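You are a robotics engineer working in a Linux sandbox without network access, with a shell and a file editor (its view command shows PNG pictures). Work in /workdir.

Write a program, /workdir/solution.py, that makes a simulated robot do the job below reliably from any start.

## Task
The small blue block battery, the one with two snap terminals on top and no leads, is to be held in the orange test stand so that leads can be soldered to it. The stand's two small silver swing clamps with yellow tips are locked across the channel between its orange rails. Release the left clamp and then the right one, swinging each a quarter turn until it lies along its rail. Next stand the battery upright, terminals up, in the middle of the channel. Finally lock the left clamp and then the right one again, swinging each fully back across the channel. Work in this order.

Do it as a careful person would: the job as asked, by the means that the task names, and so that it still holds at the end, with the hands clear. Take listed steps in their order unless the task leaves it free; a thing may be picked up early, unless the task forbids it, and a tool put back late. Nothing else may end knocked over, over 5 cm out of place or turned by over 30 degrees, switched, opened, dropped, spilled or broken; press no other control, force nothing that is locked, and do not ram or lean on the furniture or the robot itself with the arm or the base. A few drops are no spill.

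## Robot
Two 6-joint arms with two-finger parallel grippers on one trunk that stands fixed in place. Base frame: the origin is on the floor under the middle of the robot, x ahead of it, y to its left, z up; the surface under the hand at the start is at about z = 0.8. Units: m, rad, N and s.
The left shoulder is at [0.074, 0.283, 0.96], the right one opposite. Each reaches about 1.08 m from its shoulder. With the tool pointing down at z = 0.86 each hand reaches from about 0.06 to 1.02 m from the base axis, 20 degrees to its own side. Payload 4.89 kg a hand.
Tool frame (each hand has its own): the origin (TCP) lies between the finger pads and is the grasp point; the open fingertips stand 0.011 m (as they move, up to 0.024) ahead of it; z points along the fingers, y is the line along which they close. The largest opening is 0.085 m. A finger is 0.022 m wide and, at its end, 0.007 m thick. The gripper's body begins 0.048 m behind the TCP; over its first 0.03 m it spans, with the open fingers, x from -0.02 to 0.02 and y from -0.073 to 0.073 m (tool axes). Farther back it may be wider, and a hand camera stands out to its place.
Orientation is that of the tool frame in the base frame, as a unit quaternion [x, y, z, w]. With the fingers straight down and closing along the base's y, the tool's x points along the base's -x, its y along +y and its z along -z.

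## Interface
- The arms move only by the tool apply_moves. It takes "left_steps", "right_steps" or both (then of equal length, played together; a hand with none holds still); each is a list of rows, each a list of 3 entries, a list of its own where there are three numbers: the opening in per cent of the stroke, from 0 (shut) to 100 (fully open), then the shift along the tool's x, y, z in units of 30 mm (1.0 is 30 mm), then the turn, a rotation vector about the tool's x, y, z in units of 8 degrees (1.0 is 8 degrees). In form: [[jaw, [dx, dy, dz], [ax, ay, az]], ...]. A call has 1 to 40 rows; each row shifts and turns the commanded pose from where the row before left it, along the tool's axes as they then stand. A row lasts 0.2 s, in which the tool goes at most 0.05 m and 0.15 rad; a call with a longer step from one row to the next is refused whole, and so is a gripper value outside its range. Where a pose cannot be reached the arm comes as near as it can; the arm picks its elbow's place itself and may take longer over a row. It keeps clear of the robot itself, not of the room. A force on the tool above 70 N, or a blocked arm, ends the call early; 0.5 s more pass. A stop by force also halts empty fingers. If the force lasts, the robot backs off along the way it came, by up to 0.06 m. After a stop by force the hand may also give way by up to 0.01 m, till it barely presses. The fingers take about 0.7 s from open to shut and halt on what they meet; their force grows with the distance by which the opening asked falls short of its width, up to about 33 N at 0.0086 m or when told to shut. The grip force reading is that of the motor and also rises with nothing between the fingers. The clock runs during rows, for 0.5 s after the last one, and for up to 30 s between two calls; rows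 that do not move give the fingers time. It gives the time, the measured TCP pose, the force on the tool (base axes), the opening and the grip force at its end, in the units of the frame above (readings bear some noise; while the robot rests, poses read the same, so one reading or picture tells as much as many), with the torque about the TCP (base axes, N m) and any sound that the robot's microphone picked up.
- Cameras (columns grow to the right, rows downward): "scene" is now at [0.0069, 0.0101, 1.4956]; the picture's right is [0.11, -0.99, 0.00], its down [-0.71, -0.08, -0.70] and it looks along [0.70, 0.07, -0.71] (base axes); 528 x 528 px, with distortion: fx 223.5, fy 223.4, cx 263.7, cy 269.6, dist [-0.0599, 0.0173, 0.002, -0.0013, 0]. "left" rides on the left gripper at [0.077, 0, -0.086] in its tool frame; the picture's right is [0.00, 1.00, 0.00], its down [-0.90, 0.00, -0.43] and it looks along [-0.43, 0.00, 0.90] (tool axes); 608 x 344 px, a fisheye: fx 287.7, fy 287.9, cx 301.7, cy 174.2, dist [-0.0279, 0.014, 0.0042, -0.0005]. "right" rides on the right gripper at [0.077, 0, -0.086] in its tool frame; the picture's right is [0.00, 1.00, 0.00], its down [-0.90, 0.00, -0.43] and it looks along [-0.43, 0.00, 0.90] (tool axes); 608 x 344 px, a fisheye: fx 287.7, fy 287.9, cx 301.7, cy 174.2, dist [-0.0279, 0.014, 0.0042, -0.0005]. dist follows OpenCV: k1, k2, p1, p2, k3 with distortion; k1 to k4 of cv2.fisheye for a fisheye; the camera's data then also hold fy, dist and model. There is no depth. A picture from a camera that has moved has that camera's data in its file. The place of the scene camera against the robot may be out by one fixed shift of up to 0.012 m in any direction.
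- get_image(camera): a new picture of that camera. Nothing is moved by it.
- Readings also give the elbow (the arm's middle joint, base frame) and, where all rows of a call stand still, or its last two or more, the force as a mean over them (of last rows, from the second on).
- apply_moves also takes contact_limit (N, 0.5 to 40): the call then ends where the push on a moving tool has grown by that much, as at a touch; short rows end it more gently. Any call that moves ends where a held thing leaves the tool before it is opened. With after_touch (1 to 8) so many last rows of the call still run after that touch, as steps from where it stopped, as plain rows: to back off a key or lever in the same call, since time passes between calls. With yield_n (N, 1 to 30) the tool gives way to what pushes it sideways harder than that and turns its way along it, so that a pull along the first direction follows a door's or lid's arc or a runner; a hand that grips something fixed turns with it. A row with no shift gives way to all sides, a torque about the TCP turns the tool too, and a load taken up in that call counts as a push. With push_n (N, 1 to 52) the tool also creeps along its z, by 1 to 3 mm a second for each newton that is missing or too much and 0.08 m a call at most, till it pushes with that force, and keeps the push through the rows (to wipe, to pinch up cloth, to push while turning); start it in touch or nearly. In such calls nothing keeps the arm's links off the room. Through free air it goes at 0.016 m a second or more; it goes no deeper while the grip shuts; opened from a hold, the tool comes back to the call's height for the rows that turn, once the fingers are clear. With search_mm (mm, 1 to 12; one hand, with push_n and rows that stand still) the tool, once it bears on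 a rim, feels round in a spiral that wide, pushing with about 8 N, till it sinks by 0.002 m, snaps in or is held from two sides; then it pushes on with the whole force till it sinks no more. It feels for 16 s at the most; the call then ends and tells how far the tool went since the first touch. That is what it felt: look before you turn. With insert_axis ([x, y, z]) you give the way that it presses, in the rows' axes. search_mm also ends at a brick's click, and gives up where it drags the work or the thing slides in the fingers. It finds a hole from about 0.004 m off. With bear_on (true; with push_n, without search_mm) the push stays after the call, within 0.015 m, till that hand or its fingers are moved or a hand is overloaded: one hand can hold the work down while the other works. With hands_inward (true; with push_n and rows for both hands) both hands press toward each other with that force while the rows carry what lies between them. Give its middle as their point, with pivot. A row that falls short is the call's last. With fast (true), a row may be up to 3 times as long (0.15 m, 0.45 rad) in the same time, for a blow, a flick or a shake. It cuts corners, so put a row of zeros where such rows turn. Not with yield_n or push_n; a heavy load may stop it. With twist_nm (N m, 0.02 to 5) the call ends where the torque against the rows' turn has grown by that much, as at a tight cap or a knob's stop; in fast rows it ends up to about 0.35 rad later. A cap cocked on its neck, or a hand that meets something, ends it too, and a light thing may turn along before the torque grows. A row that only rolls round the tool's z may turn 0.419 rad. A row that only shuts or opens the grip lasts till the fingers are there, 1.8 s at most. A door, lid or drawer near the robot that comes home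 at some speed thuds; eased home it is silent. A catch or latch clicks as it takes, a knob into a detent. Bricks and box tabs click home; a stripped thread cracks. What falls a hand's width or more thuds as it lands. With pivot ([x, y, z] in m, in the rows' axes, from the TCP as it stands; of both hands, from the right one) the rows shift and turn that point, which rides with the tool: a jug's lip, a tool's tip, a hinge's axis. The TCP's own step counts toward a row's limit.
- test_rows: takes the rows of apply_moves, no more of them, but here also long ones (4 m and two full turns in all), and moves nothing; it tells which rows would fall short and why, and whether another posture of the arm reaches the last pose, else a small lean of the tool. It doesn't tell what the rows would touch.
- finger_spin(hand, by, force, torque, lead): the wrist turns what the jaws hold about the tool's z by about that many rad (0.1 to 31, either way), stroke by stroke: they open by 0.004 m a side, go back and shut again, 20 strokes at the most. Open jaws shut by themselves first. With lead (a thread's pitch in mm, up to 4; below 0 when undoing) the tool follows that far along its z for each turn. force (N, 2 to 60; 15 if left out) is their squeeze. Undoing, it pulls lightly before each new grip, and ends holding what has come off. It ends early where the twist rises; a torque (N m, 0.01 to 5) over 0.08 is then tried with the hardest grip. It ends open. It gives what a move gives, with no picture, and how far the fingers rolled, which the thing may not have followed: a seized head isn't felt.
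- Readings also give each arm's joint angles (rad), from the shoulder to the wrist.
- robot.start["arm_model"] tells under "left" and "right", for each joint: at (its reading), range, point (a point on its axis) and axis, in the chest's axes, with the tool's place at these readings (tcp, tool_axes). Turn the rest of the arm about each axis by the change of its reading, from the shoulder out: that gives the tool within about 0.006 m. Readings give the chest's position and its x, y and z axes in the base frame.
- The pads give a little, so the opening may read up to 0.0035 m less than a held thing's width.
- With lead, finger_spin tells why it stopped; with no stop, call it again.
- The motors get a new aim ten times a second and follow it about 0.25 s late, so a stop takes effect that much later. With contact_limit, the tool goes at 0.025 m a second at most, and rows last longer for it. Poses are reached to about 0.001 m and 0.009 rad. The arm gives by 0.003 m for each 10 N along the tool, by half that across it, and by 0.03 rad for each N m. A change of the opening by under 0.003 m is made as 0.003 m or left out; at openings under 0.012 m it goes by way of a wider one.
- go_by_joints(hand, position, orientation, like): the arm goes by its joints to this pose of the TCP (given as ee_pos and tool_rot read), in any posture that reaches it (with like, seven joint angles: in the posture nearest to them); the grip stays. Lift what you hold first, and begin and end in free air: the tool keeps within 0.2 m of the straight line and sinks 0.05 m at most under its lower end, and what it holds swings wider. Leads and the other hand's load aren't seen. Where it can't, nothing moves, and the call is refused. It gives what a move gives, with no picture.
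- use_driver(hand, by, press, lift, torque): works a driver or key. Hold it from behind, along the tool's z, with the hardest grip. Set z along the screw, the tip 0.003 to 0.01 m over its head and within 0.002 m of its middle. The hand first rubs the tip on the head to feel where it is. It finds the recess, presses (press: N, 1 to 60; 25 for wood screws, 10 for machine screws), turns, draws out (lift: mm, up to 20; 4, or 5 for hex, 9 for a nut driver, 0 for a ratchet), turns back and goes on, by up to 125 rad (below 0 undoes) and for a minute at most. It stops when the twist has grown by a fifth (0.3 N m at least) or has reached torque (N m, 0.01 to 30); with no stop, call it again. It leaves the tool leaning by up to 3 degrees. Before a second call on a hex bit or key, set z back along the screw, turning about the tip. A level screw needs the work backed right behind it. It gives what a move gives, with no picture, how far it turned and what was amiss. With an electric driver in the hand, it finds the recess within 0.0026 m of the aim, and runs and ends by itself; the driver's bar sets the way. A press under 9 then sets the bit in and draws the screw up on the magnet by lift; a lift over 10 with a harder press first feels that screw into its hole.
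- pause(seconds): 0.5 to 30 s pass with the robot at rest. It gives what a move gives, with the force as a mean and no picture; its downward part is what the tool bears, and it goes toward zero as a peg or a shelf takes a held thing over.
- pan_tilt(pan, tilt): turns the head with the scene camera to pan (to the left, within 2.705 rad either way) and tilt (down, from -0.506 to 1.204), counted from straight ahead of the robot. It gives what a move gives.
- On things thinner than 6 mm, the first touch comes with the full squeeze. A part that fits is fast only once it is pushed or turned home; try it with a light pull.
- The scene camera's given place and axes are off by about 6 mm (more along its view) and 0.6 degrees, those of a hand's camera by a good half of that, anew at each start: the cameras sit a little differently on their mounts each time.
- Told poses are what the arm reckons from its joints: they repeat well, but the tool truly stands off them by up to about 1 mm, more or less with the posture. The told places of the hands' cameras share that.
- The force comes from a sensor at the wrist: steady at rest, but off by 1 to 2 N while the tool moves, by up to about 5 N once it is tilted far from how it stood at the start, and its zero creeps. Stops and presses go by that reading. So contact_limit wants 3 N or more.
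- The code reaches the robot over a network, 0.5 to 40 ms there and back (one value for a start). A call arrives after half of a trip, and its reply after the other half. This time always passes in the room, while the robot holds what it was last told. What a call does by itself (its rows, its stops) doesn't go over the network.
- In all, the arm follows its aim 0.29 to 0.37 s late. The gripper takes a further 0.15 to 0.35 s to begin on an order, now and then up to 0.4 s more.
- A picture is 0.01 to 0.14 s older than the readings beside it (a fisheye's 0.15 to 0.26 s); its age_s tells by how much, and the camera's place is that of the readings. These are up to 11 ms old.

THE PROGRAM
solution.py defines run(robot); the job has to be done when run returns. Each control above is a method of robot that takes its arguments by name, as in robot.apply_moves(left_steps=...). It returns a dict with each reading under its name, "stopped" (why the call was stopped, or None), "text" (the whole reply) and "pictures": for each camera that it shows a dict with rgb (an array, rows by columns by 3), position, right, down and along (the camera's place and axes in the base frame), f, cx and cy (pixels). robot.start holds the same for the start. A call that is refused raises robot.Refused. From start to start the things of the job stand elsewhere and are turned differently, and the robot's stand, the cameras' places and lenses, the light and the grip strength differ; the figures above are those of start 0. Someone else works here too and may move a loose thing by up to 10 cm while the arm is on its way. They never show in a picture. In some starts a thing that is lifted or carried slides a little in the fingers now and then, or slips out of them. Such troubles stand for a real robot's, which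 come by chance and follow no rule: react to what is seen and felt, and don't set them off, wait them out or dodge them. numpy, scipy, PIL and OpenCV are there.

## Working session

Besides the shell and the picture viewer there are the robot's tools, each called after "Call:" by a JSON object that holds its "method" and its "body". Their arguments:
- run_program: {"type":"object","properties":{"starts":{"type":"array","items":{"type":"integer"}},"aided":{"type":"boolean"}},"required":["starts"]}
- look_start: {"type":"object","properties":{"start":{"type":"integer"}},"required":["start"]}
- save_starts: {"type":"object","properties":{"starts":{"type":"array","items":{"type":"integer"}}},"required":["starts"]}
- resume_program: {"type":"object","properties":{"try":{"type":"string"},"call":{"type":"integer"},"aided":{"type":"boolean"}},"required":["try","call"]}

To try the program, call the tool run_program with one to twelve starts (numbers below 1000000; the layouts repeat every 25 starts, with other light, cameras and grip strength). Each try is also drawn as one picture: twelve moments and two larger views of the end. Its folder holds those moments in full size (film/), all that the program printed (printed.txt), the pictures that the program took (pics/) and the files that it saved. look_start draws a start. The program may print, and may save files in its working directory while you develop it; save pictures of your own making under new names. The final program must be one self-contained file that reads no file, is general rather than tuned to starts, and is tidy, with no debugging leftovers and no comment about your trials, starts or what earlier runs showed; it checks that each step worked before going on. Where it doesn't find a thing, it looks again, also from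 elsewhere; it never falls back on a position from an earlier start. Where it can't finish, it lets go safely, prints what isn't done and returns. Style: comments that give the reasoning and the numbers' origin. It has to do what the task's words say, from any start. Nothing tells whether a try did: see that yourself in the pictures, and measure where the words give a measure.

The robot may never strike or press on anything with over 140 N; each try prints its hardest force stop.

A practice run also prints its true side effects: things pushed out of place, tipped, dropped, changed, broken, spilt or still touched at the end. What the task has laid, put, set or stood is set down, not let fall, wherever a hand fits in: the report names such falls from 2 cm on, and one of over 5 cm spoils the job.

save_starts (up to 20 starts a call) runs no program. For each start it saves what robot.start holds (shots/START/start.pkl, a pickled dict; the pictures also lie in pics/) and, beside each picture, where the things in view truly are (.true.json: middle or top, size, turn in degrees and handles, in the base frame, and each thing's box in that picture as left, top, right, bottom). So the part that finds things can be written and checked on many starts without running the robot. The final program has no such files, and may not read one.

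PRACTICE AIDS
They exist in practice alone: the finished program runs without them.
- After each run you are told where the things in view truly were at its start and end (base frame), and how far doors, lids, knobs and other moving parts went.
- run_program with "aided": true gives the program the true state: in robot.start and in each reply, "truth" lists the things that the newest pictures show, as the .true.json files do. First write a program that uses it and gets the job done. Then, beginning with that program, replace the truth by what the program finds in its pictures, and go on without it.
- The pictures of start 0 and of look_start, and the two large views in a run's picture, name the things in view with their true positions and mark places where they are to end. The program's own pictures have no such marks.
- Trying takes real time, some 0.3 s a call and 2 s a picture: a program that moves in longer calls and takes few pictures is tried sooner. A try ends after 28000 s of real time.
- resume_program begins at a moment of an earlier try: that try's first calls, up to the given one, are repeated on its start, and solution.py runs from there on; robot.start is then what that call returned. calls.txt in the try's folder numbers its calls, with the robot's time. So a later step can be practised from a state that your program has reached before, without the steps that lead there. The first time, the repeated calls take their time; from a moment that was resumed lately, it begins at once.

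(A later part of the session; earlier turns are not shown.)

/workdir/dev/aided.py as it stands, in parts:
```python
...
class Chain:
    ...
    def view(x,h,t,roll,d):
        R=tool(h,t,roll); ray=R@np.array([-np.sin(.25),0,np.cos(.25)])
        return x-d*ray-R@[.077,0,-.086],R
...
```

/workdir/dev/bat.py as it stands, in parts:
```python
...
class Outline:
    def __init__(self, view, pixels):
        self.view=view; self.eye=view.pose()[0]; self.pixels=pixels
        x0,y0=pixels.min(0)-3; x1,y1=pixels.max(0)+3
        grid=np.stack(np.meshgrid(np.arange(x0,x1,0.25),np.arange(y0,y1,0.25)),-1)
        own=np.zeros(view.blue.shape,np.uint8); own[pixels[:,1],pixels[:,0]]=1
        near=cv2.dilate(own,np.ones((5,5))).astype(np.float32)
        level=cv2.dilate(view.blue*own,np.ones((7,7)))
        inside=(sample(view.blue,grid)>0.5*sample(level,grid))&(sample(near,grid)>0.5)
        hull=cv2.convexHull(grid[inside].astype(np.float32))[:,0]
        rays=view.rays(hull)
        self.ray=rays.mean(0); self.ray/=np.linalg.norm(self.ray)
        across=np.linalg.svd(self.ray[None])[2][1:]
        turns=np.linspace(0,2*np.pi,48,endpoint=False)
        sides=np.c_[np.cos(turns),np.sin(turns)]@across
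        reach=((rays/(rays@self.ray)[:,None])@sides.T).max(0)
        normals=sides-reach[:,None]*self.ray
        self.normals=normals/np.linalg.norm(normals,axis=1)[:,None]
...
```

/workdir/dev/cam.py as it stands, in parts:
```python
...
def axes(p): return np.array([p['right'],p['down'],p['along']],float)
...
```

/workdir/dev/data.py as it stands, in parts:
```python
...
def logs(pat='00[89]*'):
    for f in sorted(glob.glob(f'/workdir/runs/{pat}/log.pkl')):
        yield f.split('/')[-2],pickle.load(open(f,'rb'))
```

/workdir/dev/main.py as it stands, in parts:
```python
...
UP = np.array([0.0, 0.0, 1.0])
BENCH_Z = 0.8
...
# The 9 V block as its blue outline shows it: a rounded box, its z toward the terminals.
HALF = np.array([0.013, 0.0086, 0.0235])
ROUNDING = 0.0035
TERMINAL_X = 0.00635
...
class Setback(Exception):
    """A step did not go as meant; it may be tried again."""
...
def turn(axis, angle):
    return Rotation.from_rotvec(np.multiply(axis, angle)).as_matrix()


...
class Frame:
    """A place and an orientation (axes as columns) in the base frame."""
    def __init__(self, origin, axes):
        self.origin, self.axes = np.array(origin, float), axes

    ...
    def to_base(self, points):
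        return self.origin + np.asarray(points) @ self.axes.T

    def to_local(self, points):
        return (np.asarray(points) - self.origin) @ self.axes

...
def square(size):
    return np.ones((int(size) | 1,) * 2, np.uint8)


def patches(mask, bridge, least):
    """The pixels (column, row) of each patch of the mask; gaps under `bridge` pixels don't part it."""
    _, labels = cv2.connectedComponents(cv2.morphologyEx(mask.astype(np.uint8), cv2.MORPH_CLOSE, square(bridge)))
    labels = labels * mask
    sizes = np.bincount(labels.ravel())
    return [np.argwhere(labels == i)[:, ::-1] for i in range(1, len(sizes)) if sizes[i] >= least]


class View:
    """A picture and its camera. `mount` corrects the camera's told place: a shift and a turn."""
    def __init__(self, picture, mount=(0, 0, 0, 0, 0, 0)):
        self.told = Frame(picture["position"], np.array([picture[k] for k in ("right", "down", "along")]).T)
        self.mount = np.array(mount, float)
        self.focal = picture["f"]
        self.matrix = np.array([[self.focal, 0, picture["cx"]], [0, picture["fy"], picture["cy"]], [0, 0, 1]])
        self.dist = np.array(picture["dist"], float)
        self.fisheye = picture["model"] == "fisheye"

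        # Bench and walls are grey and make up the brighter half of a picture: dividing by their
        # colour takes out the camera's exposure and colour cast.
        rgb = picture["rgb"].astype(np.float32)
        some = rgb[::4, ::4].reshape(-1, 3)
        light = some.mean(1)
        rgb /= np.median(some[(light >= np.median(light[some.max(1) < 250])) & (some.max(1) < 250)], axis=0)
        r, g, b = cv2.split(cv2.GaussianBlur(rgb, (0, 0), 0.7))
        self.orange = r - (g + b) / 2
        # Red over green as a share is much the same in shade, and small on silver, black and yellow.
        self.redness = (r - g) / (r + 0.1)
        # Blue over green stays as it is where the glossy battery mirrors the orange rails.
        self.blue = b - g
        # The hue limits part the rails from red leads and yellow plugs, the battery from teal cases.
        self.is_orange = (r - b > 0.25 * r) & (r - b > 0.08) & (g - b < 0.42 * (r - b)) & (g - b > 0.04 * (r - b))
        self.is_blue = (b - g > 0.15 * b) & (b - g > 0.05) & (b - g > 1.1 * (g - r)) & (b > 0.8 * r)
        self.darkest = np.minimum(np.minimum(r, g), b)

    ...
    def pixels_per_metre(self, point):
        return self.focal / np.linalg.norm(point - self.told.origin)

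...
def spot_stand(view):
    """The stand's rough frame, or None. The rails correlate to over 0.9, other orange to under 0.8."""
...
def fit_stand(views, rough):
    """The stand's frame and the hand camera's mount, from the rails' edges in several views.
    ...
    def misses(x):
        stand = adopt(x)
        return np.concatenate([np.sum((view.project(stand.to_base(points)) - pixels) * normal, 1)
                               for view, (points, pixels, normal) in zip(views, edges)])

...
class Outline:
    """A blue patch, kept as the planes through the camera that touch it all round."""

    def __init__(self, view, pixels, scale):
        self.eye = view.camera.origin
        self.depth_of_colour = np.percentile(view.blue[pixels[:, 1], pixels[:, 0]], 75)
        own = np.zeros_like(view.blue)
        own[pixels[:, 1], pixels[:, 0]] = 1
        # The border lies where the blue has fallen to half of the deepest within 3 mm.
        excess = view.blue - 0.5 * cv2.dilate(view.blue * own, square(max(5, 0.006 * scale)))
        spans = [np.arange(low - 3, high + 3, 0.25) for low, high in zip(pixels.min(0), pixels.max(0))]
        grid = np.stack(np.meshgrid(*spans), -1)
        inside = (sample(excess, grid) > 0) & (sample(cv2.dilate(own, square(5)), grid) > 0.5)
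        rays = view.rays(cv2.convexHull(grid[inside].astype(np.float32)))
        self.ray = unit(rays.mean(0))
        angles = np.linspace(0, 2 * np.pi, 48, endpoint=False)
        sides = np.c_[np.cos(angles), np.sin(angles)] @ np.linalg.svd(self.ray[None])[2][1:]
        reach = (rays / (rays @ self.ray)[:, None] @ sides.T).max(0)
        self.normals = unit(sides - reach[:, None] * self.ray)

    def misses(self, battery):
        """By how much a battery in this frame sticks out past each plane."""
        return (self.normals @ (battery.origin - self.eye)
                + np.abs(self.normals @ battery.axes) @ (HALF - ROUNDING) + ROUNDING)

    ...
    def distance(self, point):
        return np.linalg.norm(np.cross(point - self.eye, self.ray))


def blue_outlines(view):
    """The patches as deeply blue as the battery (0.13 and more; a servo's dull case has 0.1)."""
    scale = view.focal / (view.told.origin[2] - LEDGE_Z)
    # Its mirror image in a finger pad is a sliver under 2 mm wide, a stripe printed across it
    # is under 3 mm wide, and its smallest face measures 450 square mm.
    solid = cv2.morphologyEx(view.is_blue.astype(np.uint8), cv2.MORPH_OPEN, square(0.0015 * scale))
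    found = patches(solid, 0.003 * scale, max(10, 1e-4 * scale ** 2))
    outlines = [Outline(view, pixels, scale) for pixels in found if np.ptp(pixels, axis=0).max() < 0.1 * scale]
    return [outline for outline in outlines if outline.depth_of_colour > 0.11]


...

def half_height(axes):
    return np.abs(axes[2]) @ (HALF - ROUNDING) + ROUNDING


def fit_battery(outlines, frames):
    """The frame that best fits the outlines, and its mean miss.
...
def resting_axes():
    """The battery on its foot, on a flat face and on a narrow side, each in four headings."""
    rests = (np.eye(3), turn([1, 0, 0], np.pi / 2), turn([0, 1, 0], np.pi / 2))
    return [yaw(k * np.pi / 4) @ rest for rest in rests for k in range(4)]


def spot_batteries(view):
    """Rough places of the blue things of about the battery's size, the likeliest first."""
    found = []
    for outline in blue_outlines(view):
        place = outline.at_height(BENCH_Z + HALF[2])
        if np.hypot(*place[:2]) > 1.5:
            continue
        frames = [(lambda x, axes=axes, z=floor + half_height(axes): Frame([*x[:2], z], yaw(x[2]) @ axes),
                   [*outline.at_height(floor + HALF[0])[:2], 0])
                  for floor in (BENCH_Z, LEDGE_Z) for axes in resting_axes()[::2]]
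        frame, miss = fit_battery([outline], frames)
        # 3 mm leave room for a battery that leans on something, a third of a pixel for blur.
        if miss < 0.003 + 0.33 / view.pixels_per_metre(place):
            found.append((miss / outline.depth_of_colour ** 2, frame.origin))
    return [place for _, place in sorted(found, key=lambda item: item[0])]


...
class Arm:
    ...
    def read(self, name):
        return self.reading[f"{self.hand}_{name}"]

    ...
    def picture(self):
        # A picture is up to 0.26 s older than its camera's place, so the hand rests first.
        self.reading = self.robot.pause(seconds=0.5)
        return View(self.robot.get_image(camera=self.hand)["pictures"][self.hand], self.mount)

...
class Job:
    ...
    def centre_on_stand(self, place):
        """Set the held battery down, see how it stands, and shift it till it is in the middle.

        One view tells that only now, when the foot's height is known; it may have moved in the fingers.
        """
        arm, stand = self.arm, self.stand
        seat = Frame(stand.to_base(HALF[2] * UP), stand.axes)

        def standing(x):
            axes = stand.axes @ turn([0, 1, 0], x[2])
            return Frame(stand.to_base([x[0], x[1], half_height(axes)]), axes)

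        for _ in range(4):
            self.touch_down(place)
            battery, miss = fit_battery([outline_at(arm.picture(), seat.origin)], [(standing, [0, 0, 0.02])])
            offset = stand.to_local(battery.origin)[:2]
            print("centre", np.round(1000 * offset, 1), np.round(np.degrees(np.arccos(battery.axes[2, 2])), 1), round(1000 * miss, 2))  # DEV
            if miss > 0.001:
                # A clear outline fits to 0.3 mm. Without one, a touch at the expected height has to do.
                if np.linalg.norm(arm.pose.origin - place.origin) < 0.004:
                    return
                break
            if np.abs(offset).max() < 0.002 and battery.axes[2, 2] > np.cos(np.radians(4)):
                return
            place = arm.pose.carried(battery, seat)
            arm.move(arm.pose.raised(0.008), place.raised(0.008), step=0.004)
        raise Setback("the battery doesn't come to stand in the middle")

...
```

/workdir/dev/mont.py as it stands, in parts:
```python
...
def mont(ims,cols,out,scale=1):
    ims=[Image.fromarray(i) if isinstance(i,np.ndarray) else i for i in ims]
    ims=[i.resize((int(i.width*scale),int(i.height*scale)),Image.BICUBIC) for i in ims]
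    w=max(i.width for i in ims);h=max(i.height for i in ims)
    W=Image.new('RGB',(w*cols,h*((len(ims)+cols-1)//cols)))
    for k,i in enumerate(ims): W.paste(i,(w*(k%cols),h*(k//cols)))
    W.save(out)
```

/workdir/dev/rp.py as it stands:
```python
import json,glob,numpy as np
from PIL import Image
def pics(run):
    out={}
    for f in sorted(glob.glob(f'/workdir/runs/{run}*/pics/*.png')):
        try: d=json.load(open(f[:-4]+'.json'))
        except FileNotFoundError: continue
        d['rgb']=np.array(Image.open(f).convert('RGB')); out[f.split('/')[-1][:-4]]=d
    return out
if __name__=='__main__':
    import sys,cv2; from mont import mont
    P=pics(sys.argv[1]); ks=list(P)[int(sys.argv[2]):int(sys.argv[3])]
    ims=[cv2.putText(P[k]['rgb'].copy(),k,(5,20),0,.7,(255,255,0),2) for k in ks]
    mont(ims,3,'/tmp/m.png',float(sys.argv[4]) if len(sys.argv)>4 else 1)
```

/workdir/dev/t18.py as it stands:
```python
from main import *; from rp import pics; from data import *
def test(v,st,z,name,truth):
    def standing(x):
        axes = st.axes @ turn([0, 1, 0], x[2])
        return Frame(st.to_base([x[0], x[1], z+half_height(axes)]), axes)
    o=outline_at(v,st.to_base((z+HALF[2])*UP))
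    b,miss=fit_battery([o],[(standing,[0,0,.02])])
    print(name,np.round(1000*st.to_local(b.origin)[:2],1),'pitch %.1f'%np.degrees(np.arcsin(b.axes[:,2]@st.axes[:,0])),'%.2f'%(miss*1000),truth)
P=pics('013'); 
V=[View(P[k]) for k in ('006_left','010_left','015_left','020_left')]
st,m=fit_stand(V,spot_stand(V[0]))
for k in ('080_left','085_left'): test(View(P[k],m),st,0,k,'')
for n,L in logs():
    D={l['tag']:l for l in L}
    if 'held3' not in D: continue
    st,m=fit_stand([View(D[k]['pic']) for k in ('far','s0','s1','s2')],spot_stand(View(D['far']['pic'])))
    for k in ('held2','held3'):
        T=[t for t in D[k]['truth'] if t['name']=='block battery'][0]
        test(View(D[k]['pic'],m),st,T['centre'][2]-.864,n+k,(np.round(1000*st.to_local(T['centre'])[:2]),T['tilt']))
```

View /tmp/m.png

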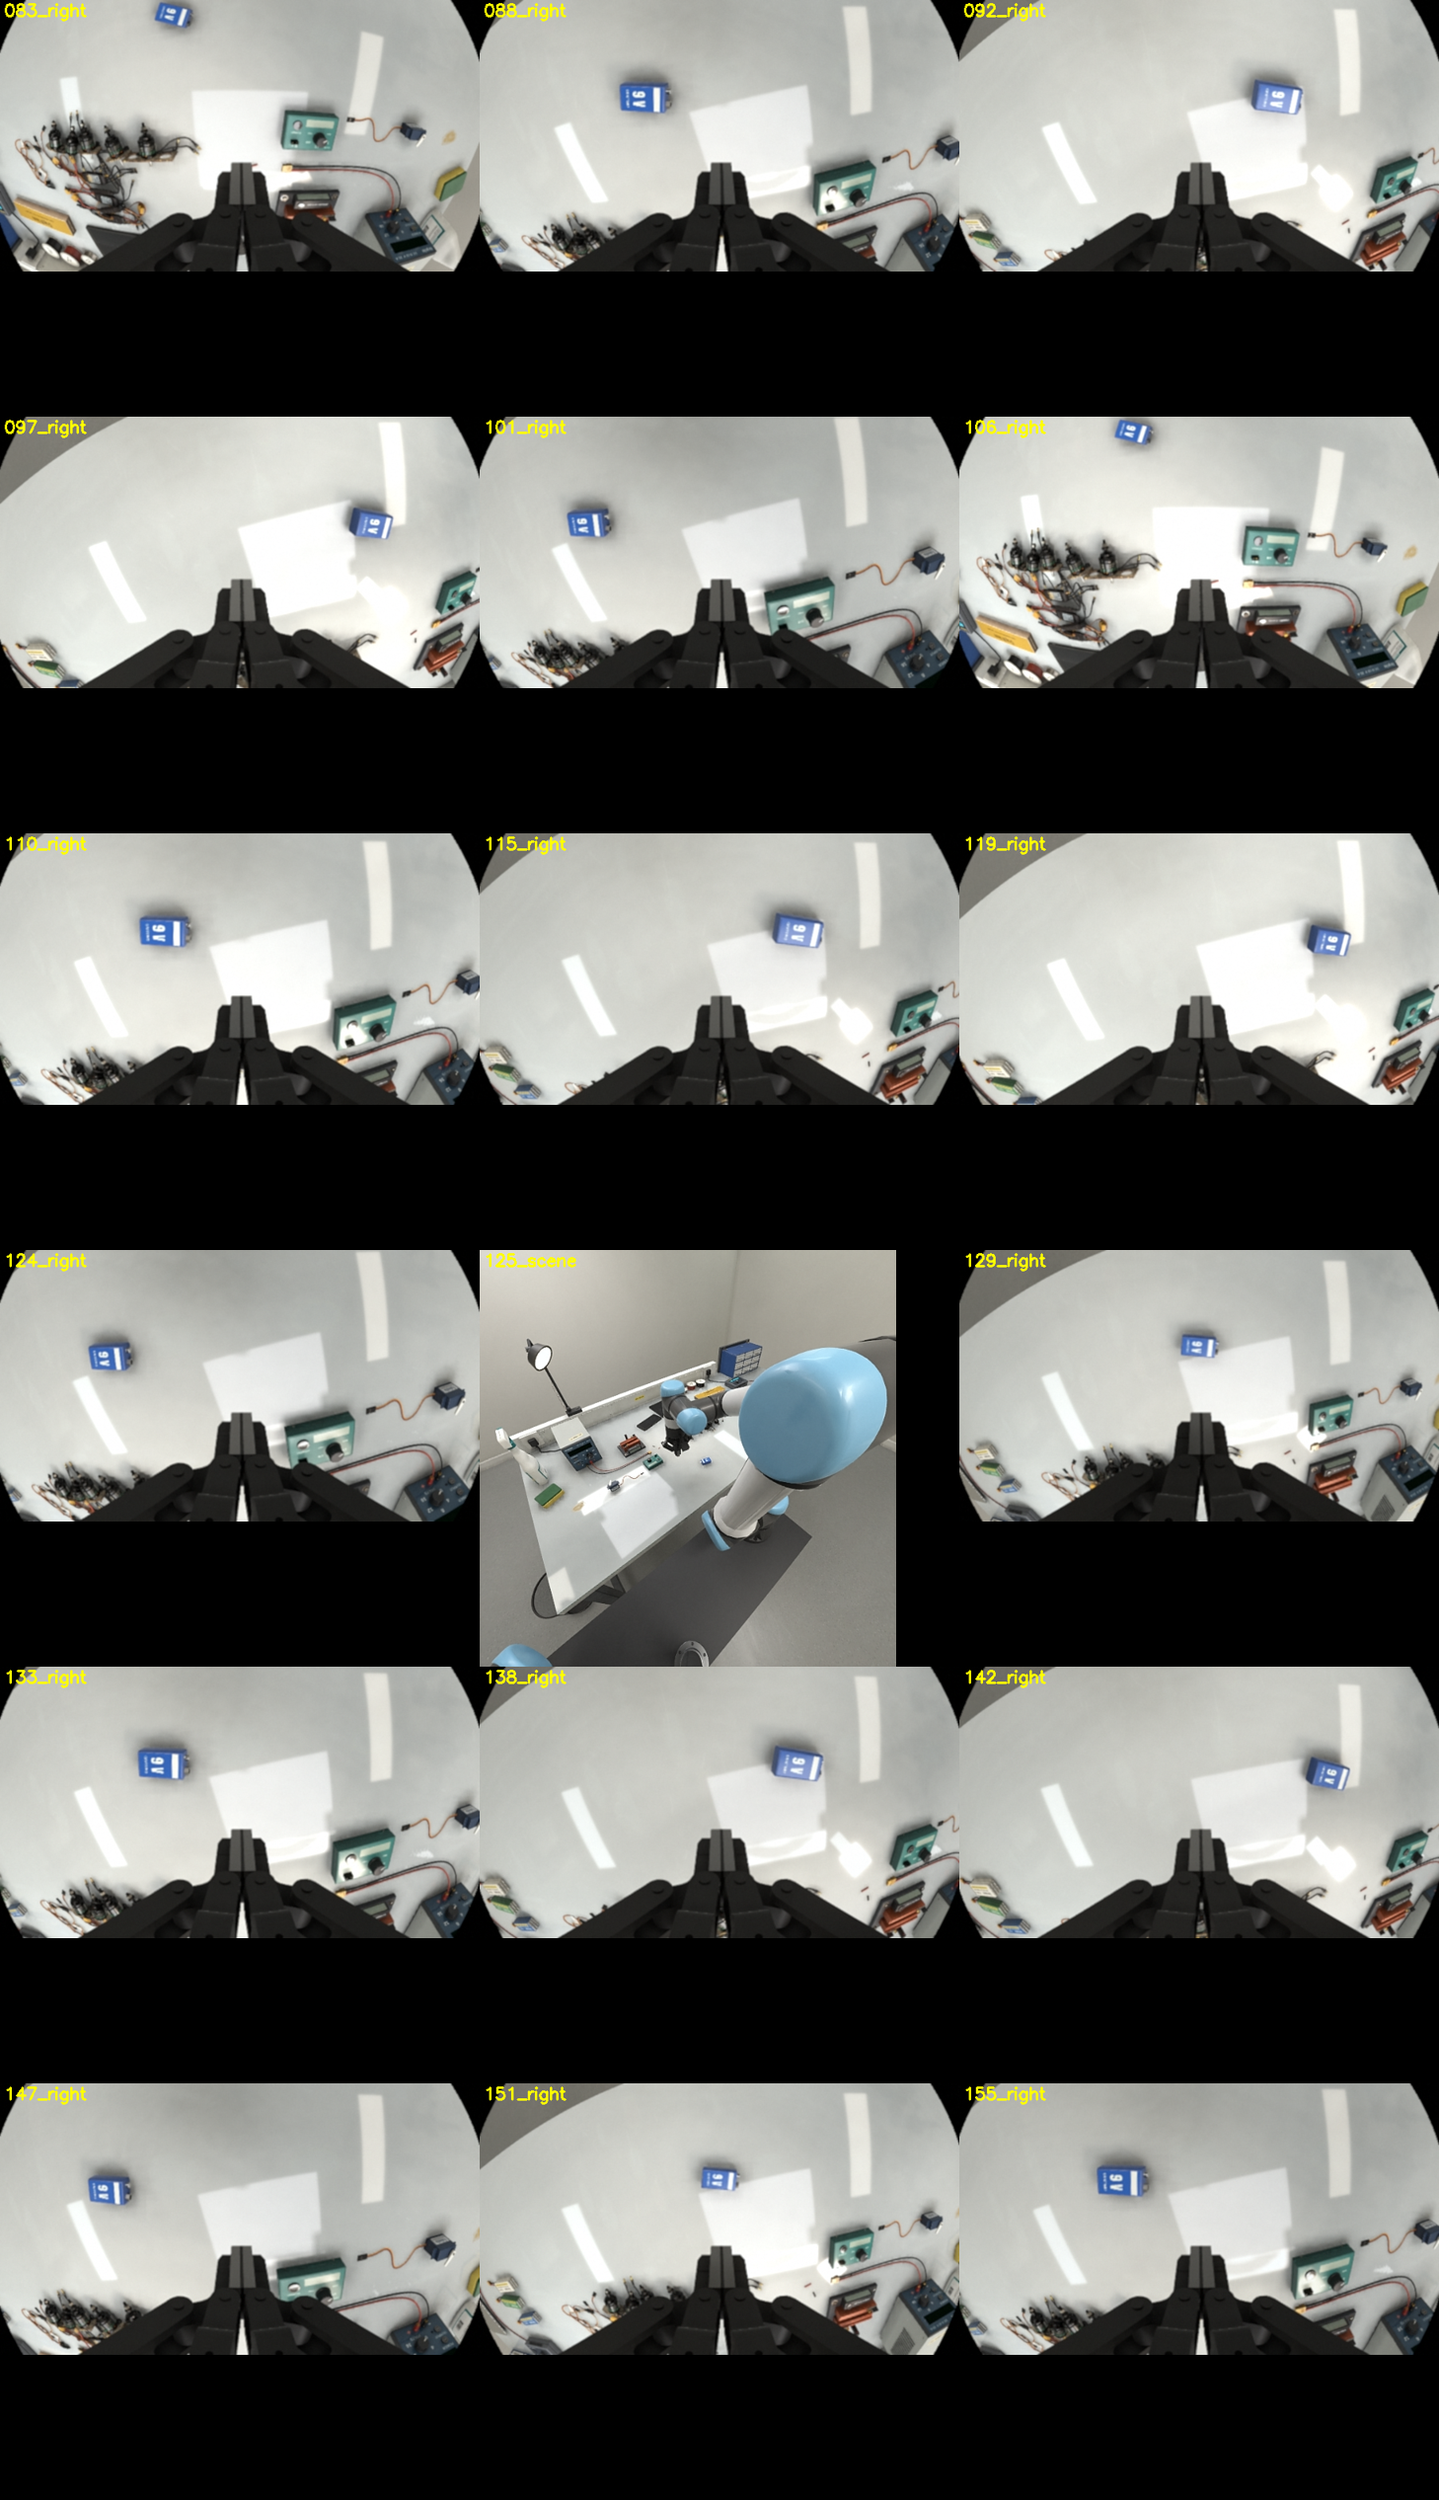

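```bash
cd /workdir/dev; sed -n 33,42p ../runs/014_start34/printed.txt; cat > t20.py <<'E'
from main import *; from rp import pics; from mont import mont
P=pics('014_start34'); ks=[k for k in P if 'right' in k]
ims=[]
late=ks[-3:]
for k in ['083_right','088_right','092_right','097_right','101_right']+late:
    v=View(P[k]); px=max(patches(v.is_blue&(v.blue>.12),9,10),key=len); x,y=px.mean(0).astype(int); y=max(y,50); s=np.s_[y-50:y+50,x-55:x+55]
    ims+=[P[k]['rgb'][s],np.dstack([np.clip(v.blue[s]*600+60,0,255),np.clip(v.blue[s]*600+60,0,255),v.is_blue[s]*255]).astype(np.uint8)]
mont(ims,8,'/tmp/m.png',2)
E
python t20.py
```

```text
Looking for the battery: the blue outlines don't fit the battery.
Looking for the battery: the blue outlines don't fit the battery.
ends [np.True_, np.True_] [0.41 0.82]
battery [ 0.4376 -0.1914  0.8093] 121.4 [ 0.85  0.52 -0.  ]
spot [ 0.394 -0.203  0.8  ] 0.100756586 0.3981695287220994
plan 35 0 -1 [ 0.394 -0.203  0.824]
unmoved [-0.2  3.2]
Setback (stand the battery in the channel): the battery is not where it was.
Looking for the battery: the blue outlines don't fit the battery.
Looking for the battery: the blue outlines don't fit the battery.
```

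View /tmp/m.png

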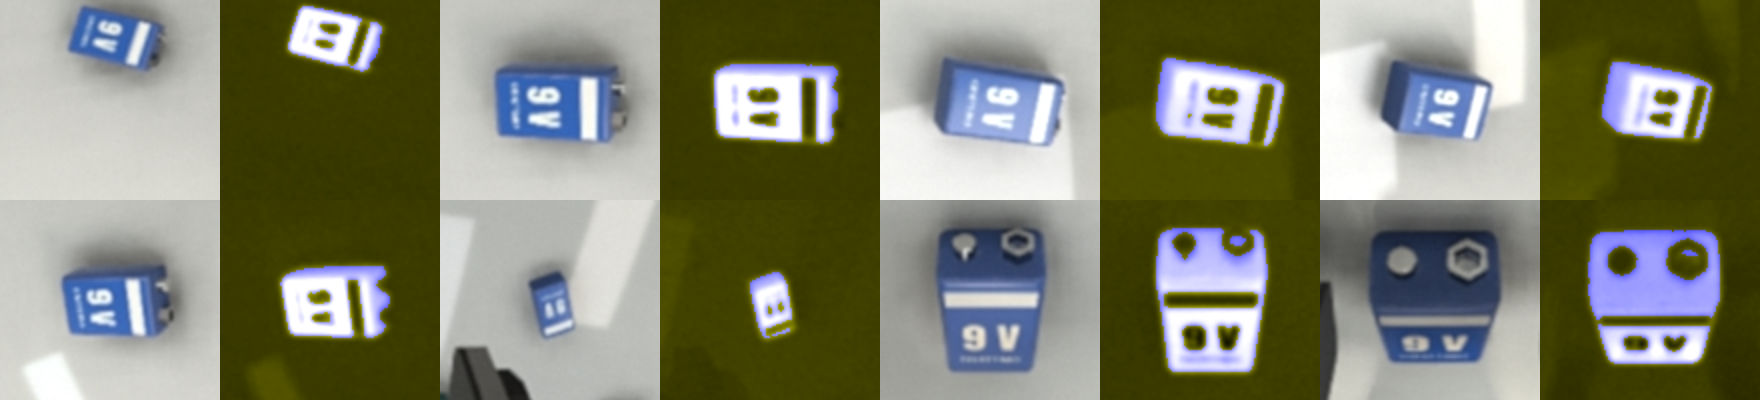

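```bash
cd /workdir/dev; python - <<'E'
s=open('main.py').read()
a=s.index('def blue_outlines'); b=s.index('def half_height')
s=s[:a]+'''def blue_outlines(view, scale, sliver=0.0):
    """The patches as deeply blue as the battery (0.13 and more; a servo's dull case has 0.1).

    `scale` is in pixels per metre; blue that is thinner than `sliver` is left out.
    """
    solid = cv2.morphologyEx(view.is_blue.astype(np.uint8), cv2.MORPH_OPEN, square(sliver * scale))
    # A white stripe of 6 mm runs across the battery's label; its smallest face has 450 square mm.
    found = patches(solid, 0.008 * scale, max(10, 1e-4 * scale ** 2))
    outlines = [Outline(view, pixels) for pixels in found if np.ptp(pixels, axis=0).max() < 0.1 * scale]
    return [outline for outline in outlines if outline.depth_of_colour > 0.11]


def outline_at(view, point, sliver=0.0):
    outlines = blue_outlines(view, view.pixels_per_metre(point), sliver)
    outline = min(outlines, key=lambda outline: outline.distance(point), default=None)
    if outline is None or outline.distance(point) > 0.03:
        raise Setback("the battery is not where it was")
    return outline


'''+s[b:]
s=s.replace("def __init__(self, view, pixels, scale):","def __init__(self, view, pixels):")
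s=s.replace("half of the deepest within 3 mm.","half of what it is just inside.").replace("square(max(5, 0.006 * scale))","square(7)")
s=s.replace("for outline in blue_outlines(view):","for outline in blue_outlines(view, view.focal / (view.told.origin[2] - BENCH_Z)):")
s=s.replace("(b - g > 0.15 * b)","(b - g > 0.1 * b)")
s=s.replace('''            battery, miss = fit_battery([outline_at(arm.picture(), seat.origin)], [(standing, [0, 0, 0.02])])
''','''            # The pads mirror the battery, in a sliver of up to 1.5 mm beside it.
            outline = outline_at(arm.picture(), seat.origin, sliver=0.0015)
            battery, miss = fit_battery([outline], [(standing, [0, 0, 0.02])])
''')
open('main.py','w').write(s)
E
sed -i 's/(z+HALF\[2\])\*UP))/(z+HALF[2])*UP),.0015)/' t18.py; python t18.py | cut -c1-60 | awk '{printf "%s | ", $0} NR%2==0{print ""}'
cat > t21.py <<'E'
import main; from main import *; from rp import pics
G=[]
for run,groups in (('014_start34',[(9,12),(14,19),(19,24),(25,30),(-8,-3)]),('014_start46',[(-3,99)]),('014_start33',[(9,12),(-3,99)]),('014_start28',[(9,12),(-3,99)]),('013',[(9,12),(-3,99)])):
    P=pics(run); ks=list(P); i=3 if '46' not in run else None
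    if i is None:
        i=[j for j,k in enumerate(ks) if j>2 and 'left' in k and spot_stand(View(P[k])) is not None and P[k]['position'][2]<1.15 and P[k]['position'][1]>.85][0]
    V=[View(P[k]) for k in ks[i:i+4]]; st,m=fit_stand(V,spot_stand(V[0]))
    for a,b in groups:
        V=[View(P[k],m) for k in ks[a:b]]
        p=spot_batteries(V[1])[0]; O=[outline_at(v,p) for v in V]
        across = [np.eye(3) - np.outer(o.ray, o.ray) for o in O]
        c = np.linalg.solve(sum(across), sum(a @ o.eye for a, o in zip(across, O)))
        f,miss=fit_battery(O, [(lambda x, axes=axes: Frame(x[:3], turn(x[3:], 1) @ axes),[*c, 0.03, 0.03, 0]) for axes in resting_axes()])
        print(run,ks[a],np.round(f.origin,4),np.round(f.axes[2],2),'%.2f'%(miss*1e3),[round(1e3*np.std(o.misses(f)),1) for o in O]); G.append((O,f))
import pickle; pickle.dump(G,open('/tmp/G.pkl','wb'))
def res(x):
    main.HALF[:]=x[:3]; main.ROUNDING=x[3]
    return 1000*np.concatenate([o.misses(Frame(f.origin+y[:3],turn(y[3:],1)@f.axes)) for (O,f),y in zip(G,x[4:].reshape(-1,6)) for o in O])
r=least_squares(res,np.r_[HALF,ROUNDING,np.zeros(6*len(G))],x_scale='jac',loss='soft_l1',f_scale=.3,max_nfev=30); print(r.x[:4]*1e3,np.std(r.fun))
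for (O,f),y in zip(G,r.x[4:].reshape(-1,6)): print(round(f.origin[2]+y[2],4),np.round((turn(y[3:],1)@f.axes)[2],2),end=' ')
E
python t21.py
```

```text
080_left [ 0.7 -0.4] pitch 3.4 0.89  | 085_left [ 1.4 -0.7] pitch 0.5 1.06  | 
008_start8held2 [-1.2  0.5] pitch 1.7 0.62 (array([0., 1.]), | 008_start8held3 [-1.6  0.3] pitch -0.0 0.23 (array([0., 1.]) | 
009_start11held2 [-0.1 -2. ] pitch -0.9 0.19 (array([ 1., -2 | 009_start11held3 [ 0.3 -0.1] pitch 0.2 0.15 (array([ 1., -0. | 
009_start13held2 [-0.8 -0.4] pitch 0.5 0.38 (array([-1., -1. | 009_start13held3 [-0.9  0.4] pitch -0.3 0.19 (array([-1.,  0 | 
009_start21held2 [1.2 1.3] pitch 5.0 0.88 (array([-0., -0.]) | 009_start21held3 [ 1.7 -0.2] pitch 5.0 0.87 (array([ 2., -1. | 
009_start22held2 [-0.7  1.3] pitch 1.2 0.58 (array([-1.,  1. | 009_start22held3 [-0.3  0.3] pitch 2.8 0.61 (array([-1.,  0. | 
009_start3held2 [-1.9  2.1] pitch 1.0 0.58 (array([-2.,  2.] | 009_start3held3 [0.7 1. ] pitch 3.7 0.88 (array([0., 1.]), 0 | 
014_start34 052_right [ 0.269  -0.3943  0.8217] [-0.01  0.   -1.  ] 0.36 [np.float64(0.4), np.float64(0.3), np.float64(0.3)]
014_start34 083_right [ 0.4018 -0.4916  0.8083] [-0.07  0.99  0.13] 0.83 [np.float64(0.7), np.float64(0.5), np.float64(0.5), np.float64(0.6), np.float64(0.6)]
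014_start34 106_right [ 0.4018 -0.4917  0.8082] [ 0.07  0.99 -0.12] 0.81 [np.float64(0.7), np.float64(0.5), np.float64(0.5), np.float64(0.5), np.float64(0.6)]
014_start34 129_right [ 0.4018 -0.4912  0.8081] [ 0.07  1.   -0.05] 0.75 [np.float64(0.7), np.float64(0.6), np.float64(0.3), np.float64(0.4), np.float64(0.6)]
014_start34 797_right [ 0.4374 -0.1915  0.8087] [-0.04  1.    0.02] 0.88 [np.float64(1.0), np.float64(0.5), np.float64(0.5), np.float64(0.6), np.float64(0.7)]
014_start46 246_left [0.7719 0.9707 0.8628] [-0.02  0.    1.  ] 0.40 [np.float64(0.3), np.float64(0.3), np.float64(0.5)]
014_start33 052_left [ 0.7452 -0.0871  0.8233] [-0.01 -0.01 -1.  ] 0.42 [np.float64(0.2), np.float64(0.5), np.float64(0.4)]
014_start33 182_left [0.9807 0.0901 0.8636] [-0.01 -0.01  1.  ] 0.49 [np.float64(0.4), np.float64(0.4), np.float64(0.6)]
014_start28 052_right [ 0.1565 -0.7946  0.8222] [0. 0. 1.] 0.34 [np.float64(0.4), np.float64(0.3), np.float64(0.2)]
014_start28 155_right [ 0.3912 -1.1797  0.8631] [ 0.    0.01 -1.  ] 0.40 [np.float64(0.4), np.float64(0.4), np.float64(0.3)]
013 052_left [0.3442 0.101  0.8241] [-0. -0.  1.] 0.43 [np.float64(0.4), np.float64(0.4), np.float64(0.4)]
013 133_left [0.783  0.1875 0.8649] [ 0. -0. -1.] 0.41 [np.float64(0.3), np.float64(0.4), np.float64(0.4)]
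[12.87211084  8.55624513 22.33770627  2.70150517] 0.5167637177558488
0.822 [-0.  0. -1.] 0.8084 [-0.03  1.    0.05] 0.8083 [ 0.04  1.   -0.05] 0.8083 [ 0.05  1.   -0.03] 0.8088 [-0.    1.    0.01] 0.863 [-0.02  0.    1.  ] 0.8237 [-0.01 -0.   -1.  ] 0.864 [-0.02 -0.01  1.  ] 0.8225 [0. 0. 1.] 0.8632 [ 0.01  0.01 -1.  ] 0.8239 [ 0.   -0.01  1.  ] 0.8652 [ 0.01 -0.01 -1.  ] 
```

```bash
cd /workdir/dev; python - <<'E'
s=open('main.py').read()
s=s.replace("HALF = np.array([0.013, 0.0086, 0.0235])\nROUNDING = 0.0035","HALF = np.array([0.013, 0.0086, 0.0225])\nROUNDING = 0.0028")
s=s.replace("def blue_outlines(view, scale, sliver=0.0):","def blue_outlines(view, scale, faintest=0.0):")
s=s.replace('''    """The patches as deeply blue as the battery (0.13 and more; a servo's dull case has 0.1).

    `scale` is in pixels per metre; blue that is thinner than `sliver` is left out.
    """
    solid = cv2.morphologyEx(view.is_blue.astype(np.uint8), cv2.MORPH_OPEN, square(sliver * scale))
''','''    """The patches as deeply blue as the battery (0.13 and more; a servo's dull case has 0.1).

    `scale` is in pixels per metre. An outline leaves out what has less than the share `faintest`
    of its patch's blue.
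    """
''').replace("patches(solid, 0.008","patches(view.is_blue, 0.008").replace("[Outline(view, pixels) for","[Outline(view, pixels, faintest) for")
s=s.replace("def outline_at(view, point, sliver=0.0):","def outline_at(view, point, faintest=0.0):").replace("view.pixels_per_metre(point), sliver)","view.pixels_per_metre(point), faintest)")
s=s.replace("def __init__(self, view, pixels):","def __init__(self, view, pixels, faintest):")
s=s.replace("excess = view.blue - 0.5 * cv2.dilate(view.blue * own, square(7))","excess = view.blue - np.maximum(0.5 * cv2.dilate(view.blue * own, square(7)), faintest * self.depth_of_colour)")
s=s.replace('''            # The pads mirror the battery, in a sliver of up to 1.5 mm beside it.
            outline = outline_at(arm.picture(), seat.origin, sliver=0.0015)''','''            # The pads mirror the battery with about a third of its blue.
            outline = outline_at(arm.picture(), seat.origin, faintest=0.5)''')
open('main.py','w').write(s)
E
for f in .45 .55; do sed "s/,.0015)/,$f)/" t18.py > /tmp/t.py; PYTHONPATH=. python /tmp/t.py | sed 's/(array.*//; s/009_start//' | awk '{printf "%s | ", $0} NR%3==0{print ""}'; echo; done; sed -n 1,12p ../runs/014_start33/printed.txt | tail -3; python - <<'E'
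from rp import pics; from mont import mont
P=pics('014_start33'); ks=list(P); print(ks[12:19])
mont([P[k]['rgb'][120:300,230:390] for k in ks[13:19]],6,'/tmp/m.png',1.8)
E
```

```text
unmoved [-0.5  0.3]
unmoved [-0.5  0.6]
width 0.0176
['067_left', '071_left', '080_left', '085_left', '090_left', '095_left', '110_left']Traceback (most recent call last):
  File "/tmp/t.py", line 1, in <module>
    from main import *; from rp import pics; from data import *
    ^^^^^^^^^^^^^^^^^^
  File "/workdir/dev/main.py", line 9, in <module>
    import cv2
ModuleNotFoundError: No module named 'cv2'
Traceback (most recent call last):
  File "/tmp/t.py", line 1, in <module>
    from main import *; from rp import pics; from data import *
    ^^^^^^^^^^^^^^^^^^
  File "/workdir/dev/main.py", line 9, in <module>
    import cv2
ModuleNotFoundError: No module named 'cv2'
```

View /tmp/m.png

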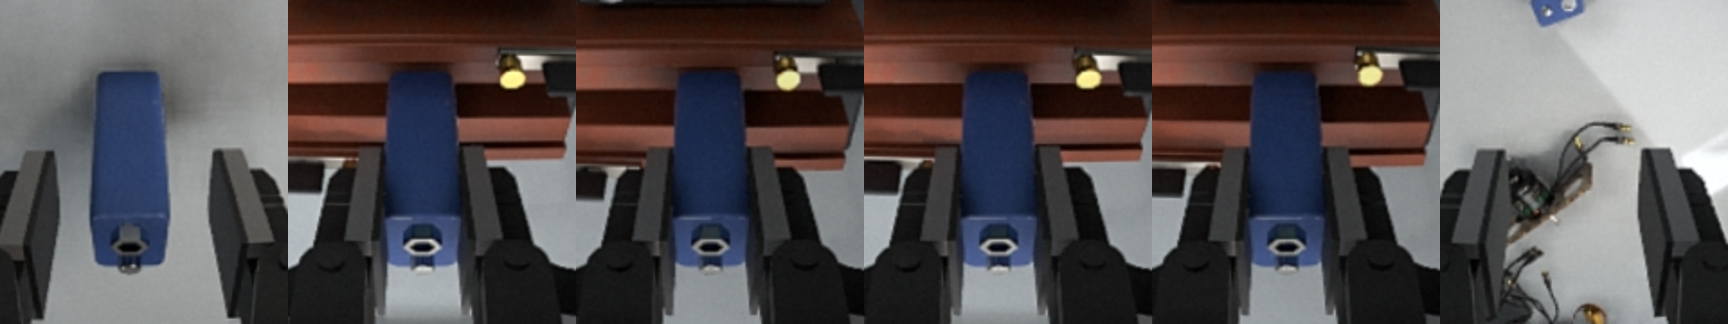

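```bash
cd /workdir/dev; cat > t18.py <<'E'
from main import *; from rp import pics; from data import *
def test(v,st,z,name,truth):
    s=name
    for f in (0,.5):
        o=outline_at(v,st.to_base((z+HALF[2])*UP),f)
        b,miss=fit_battery([o],[(lambda x:Frame(st.to_base([*x,z+HALF[2]]),st.axes),[0,0])])
        s+=' %s %.2f'%(np.round(1000*st.to_local(b.origin)[:2],1),miss*1000)
    print(s,truth)
for run,ks in (('013',('080_left','085_left')),('014_start33',('080_left','085_left'))):
    P=pics(run); V=[View(P[k]) for k in list(P)[3:7]]
    st,m=fit_stand(V,spot_stand(V[0]))
    for k in ks: test(View(P[k],m),st,0,k,'')
for n,L in logs():
    D={l['tag']:l for l in L}
    if 'held3' not in D: continue
    st,m=fit_stand([View(D[k]['pic']) for k in ('far','s0','s1','s2')],spot_stand(View(D['far']['pic'])))
    for k in ('held3',):
        T=[t for t in D[k]['truth'] if t['name']=='block battery'][0]
        test(View(D[k]['pic'],m),st,T['centre'][2]-.864,n+k,(np.round(1000*st.to_local(T['centre'])[:2]),T['tilt']))
E
python t18.py
```

```text
080_left [2.1 0. ] 1.69 [ 1.1 -1.1] 0.27 
085_left [ 2.5 -0.5] 1.25 [ 1.8 -1.5] 0.47 
080_left [ 1.5 -0.1] 0.68 [ 2.  -0.3] 0.48 
085_left [-0.3  2.6] 1.07 [0.  2.3] 0.82 
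008_start8held3 [-0.3  0.3] 0.41 [-0.1  0.3] 0.38 (array([0., 1.]), 0)
009_start11held3 [ 1.1 -0.1] 0.31 [ 1.3 -0.1] 0.27 (array([ 1., -0.]), 0)
009_start13held3 [0.  0.4] 0.30 [0.2 0.4] 0.24 (array([-1.,  0.]), 0)
009_start21held3 [2.8 0.1] 1.55 [ 2.1 -0.9] 0.45 (array([ 2., -1.]), 0)
009_start22held3 [0.7 0.4] 1.01 [ 0.  -0.3] 0.25 (array([-1.,  0.]), 0)
009_start3held3 [1.5 1. ] 1.18 [1.2 0.3] 0.39 (array([0., 1.]), 0)
```

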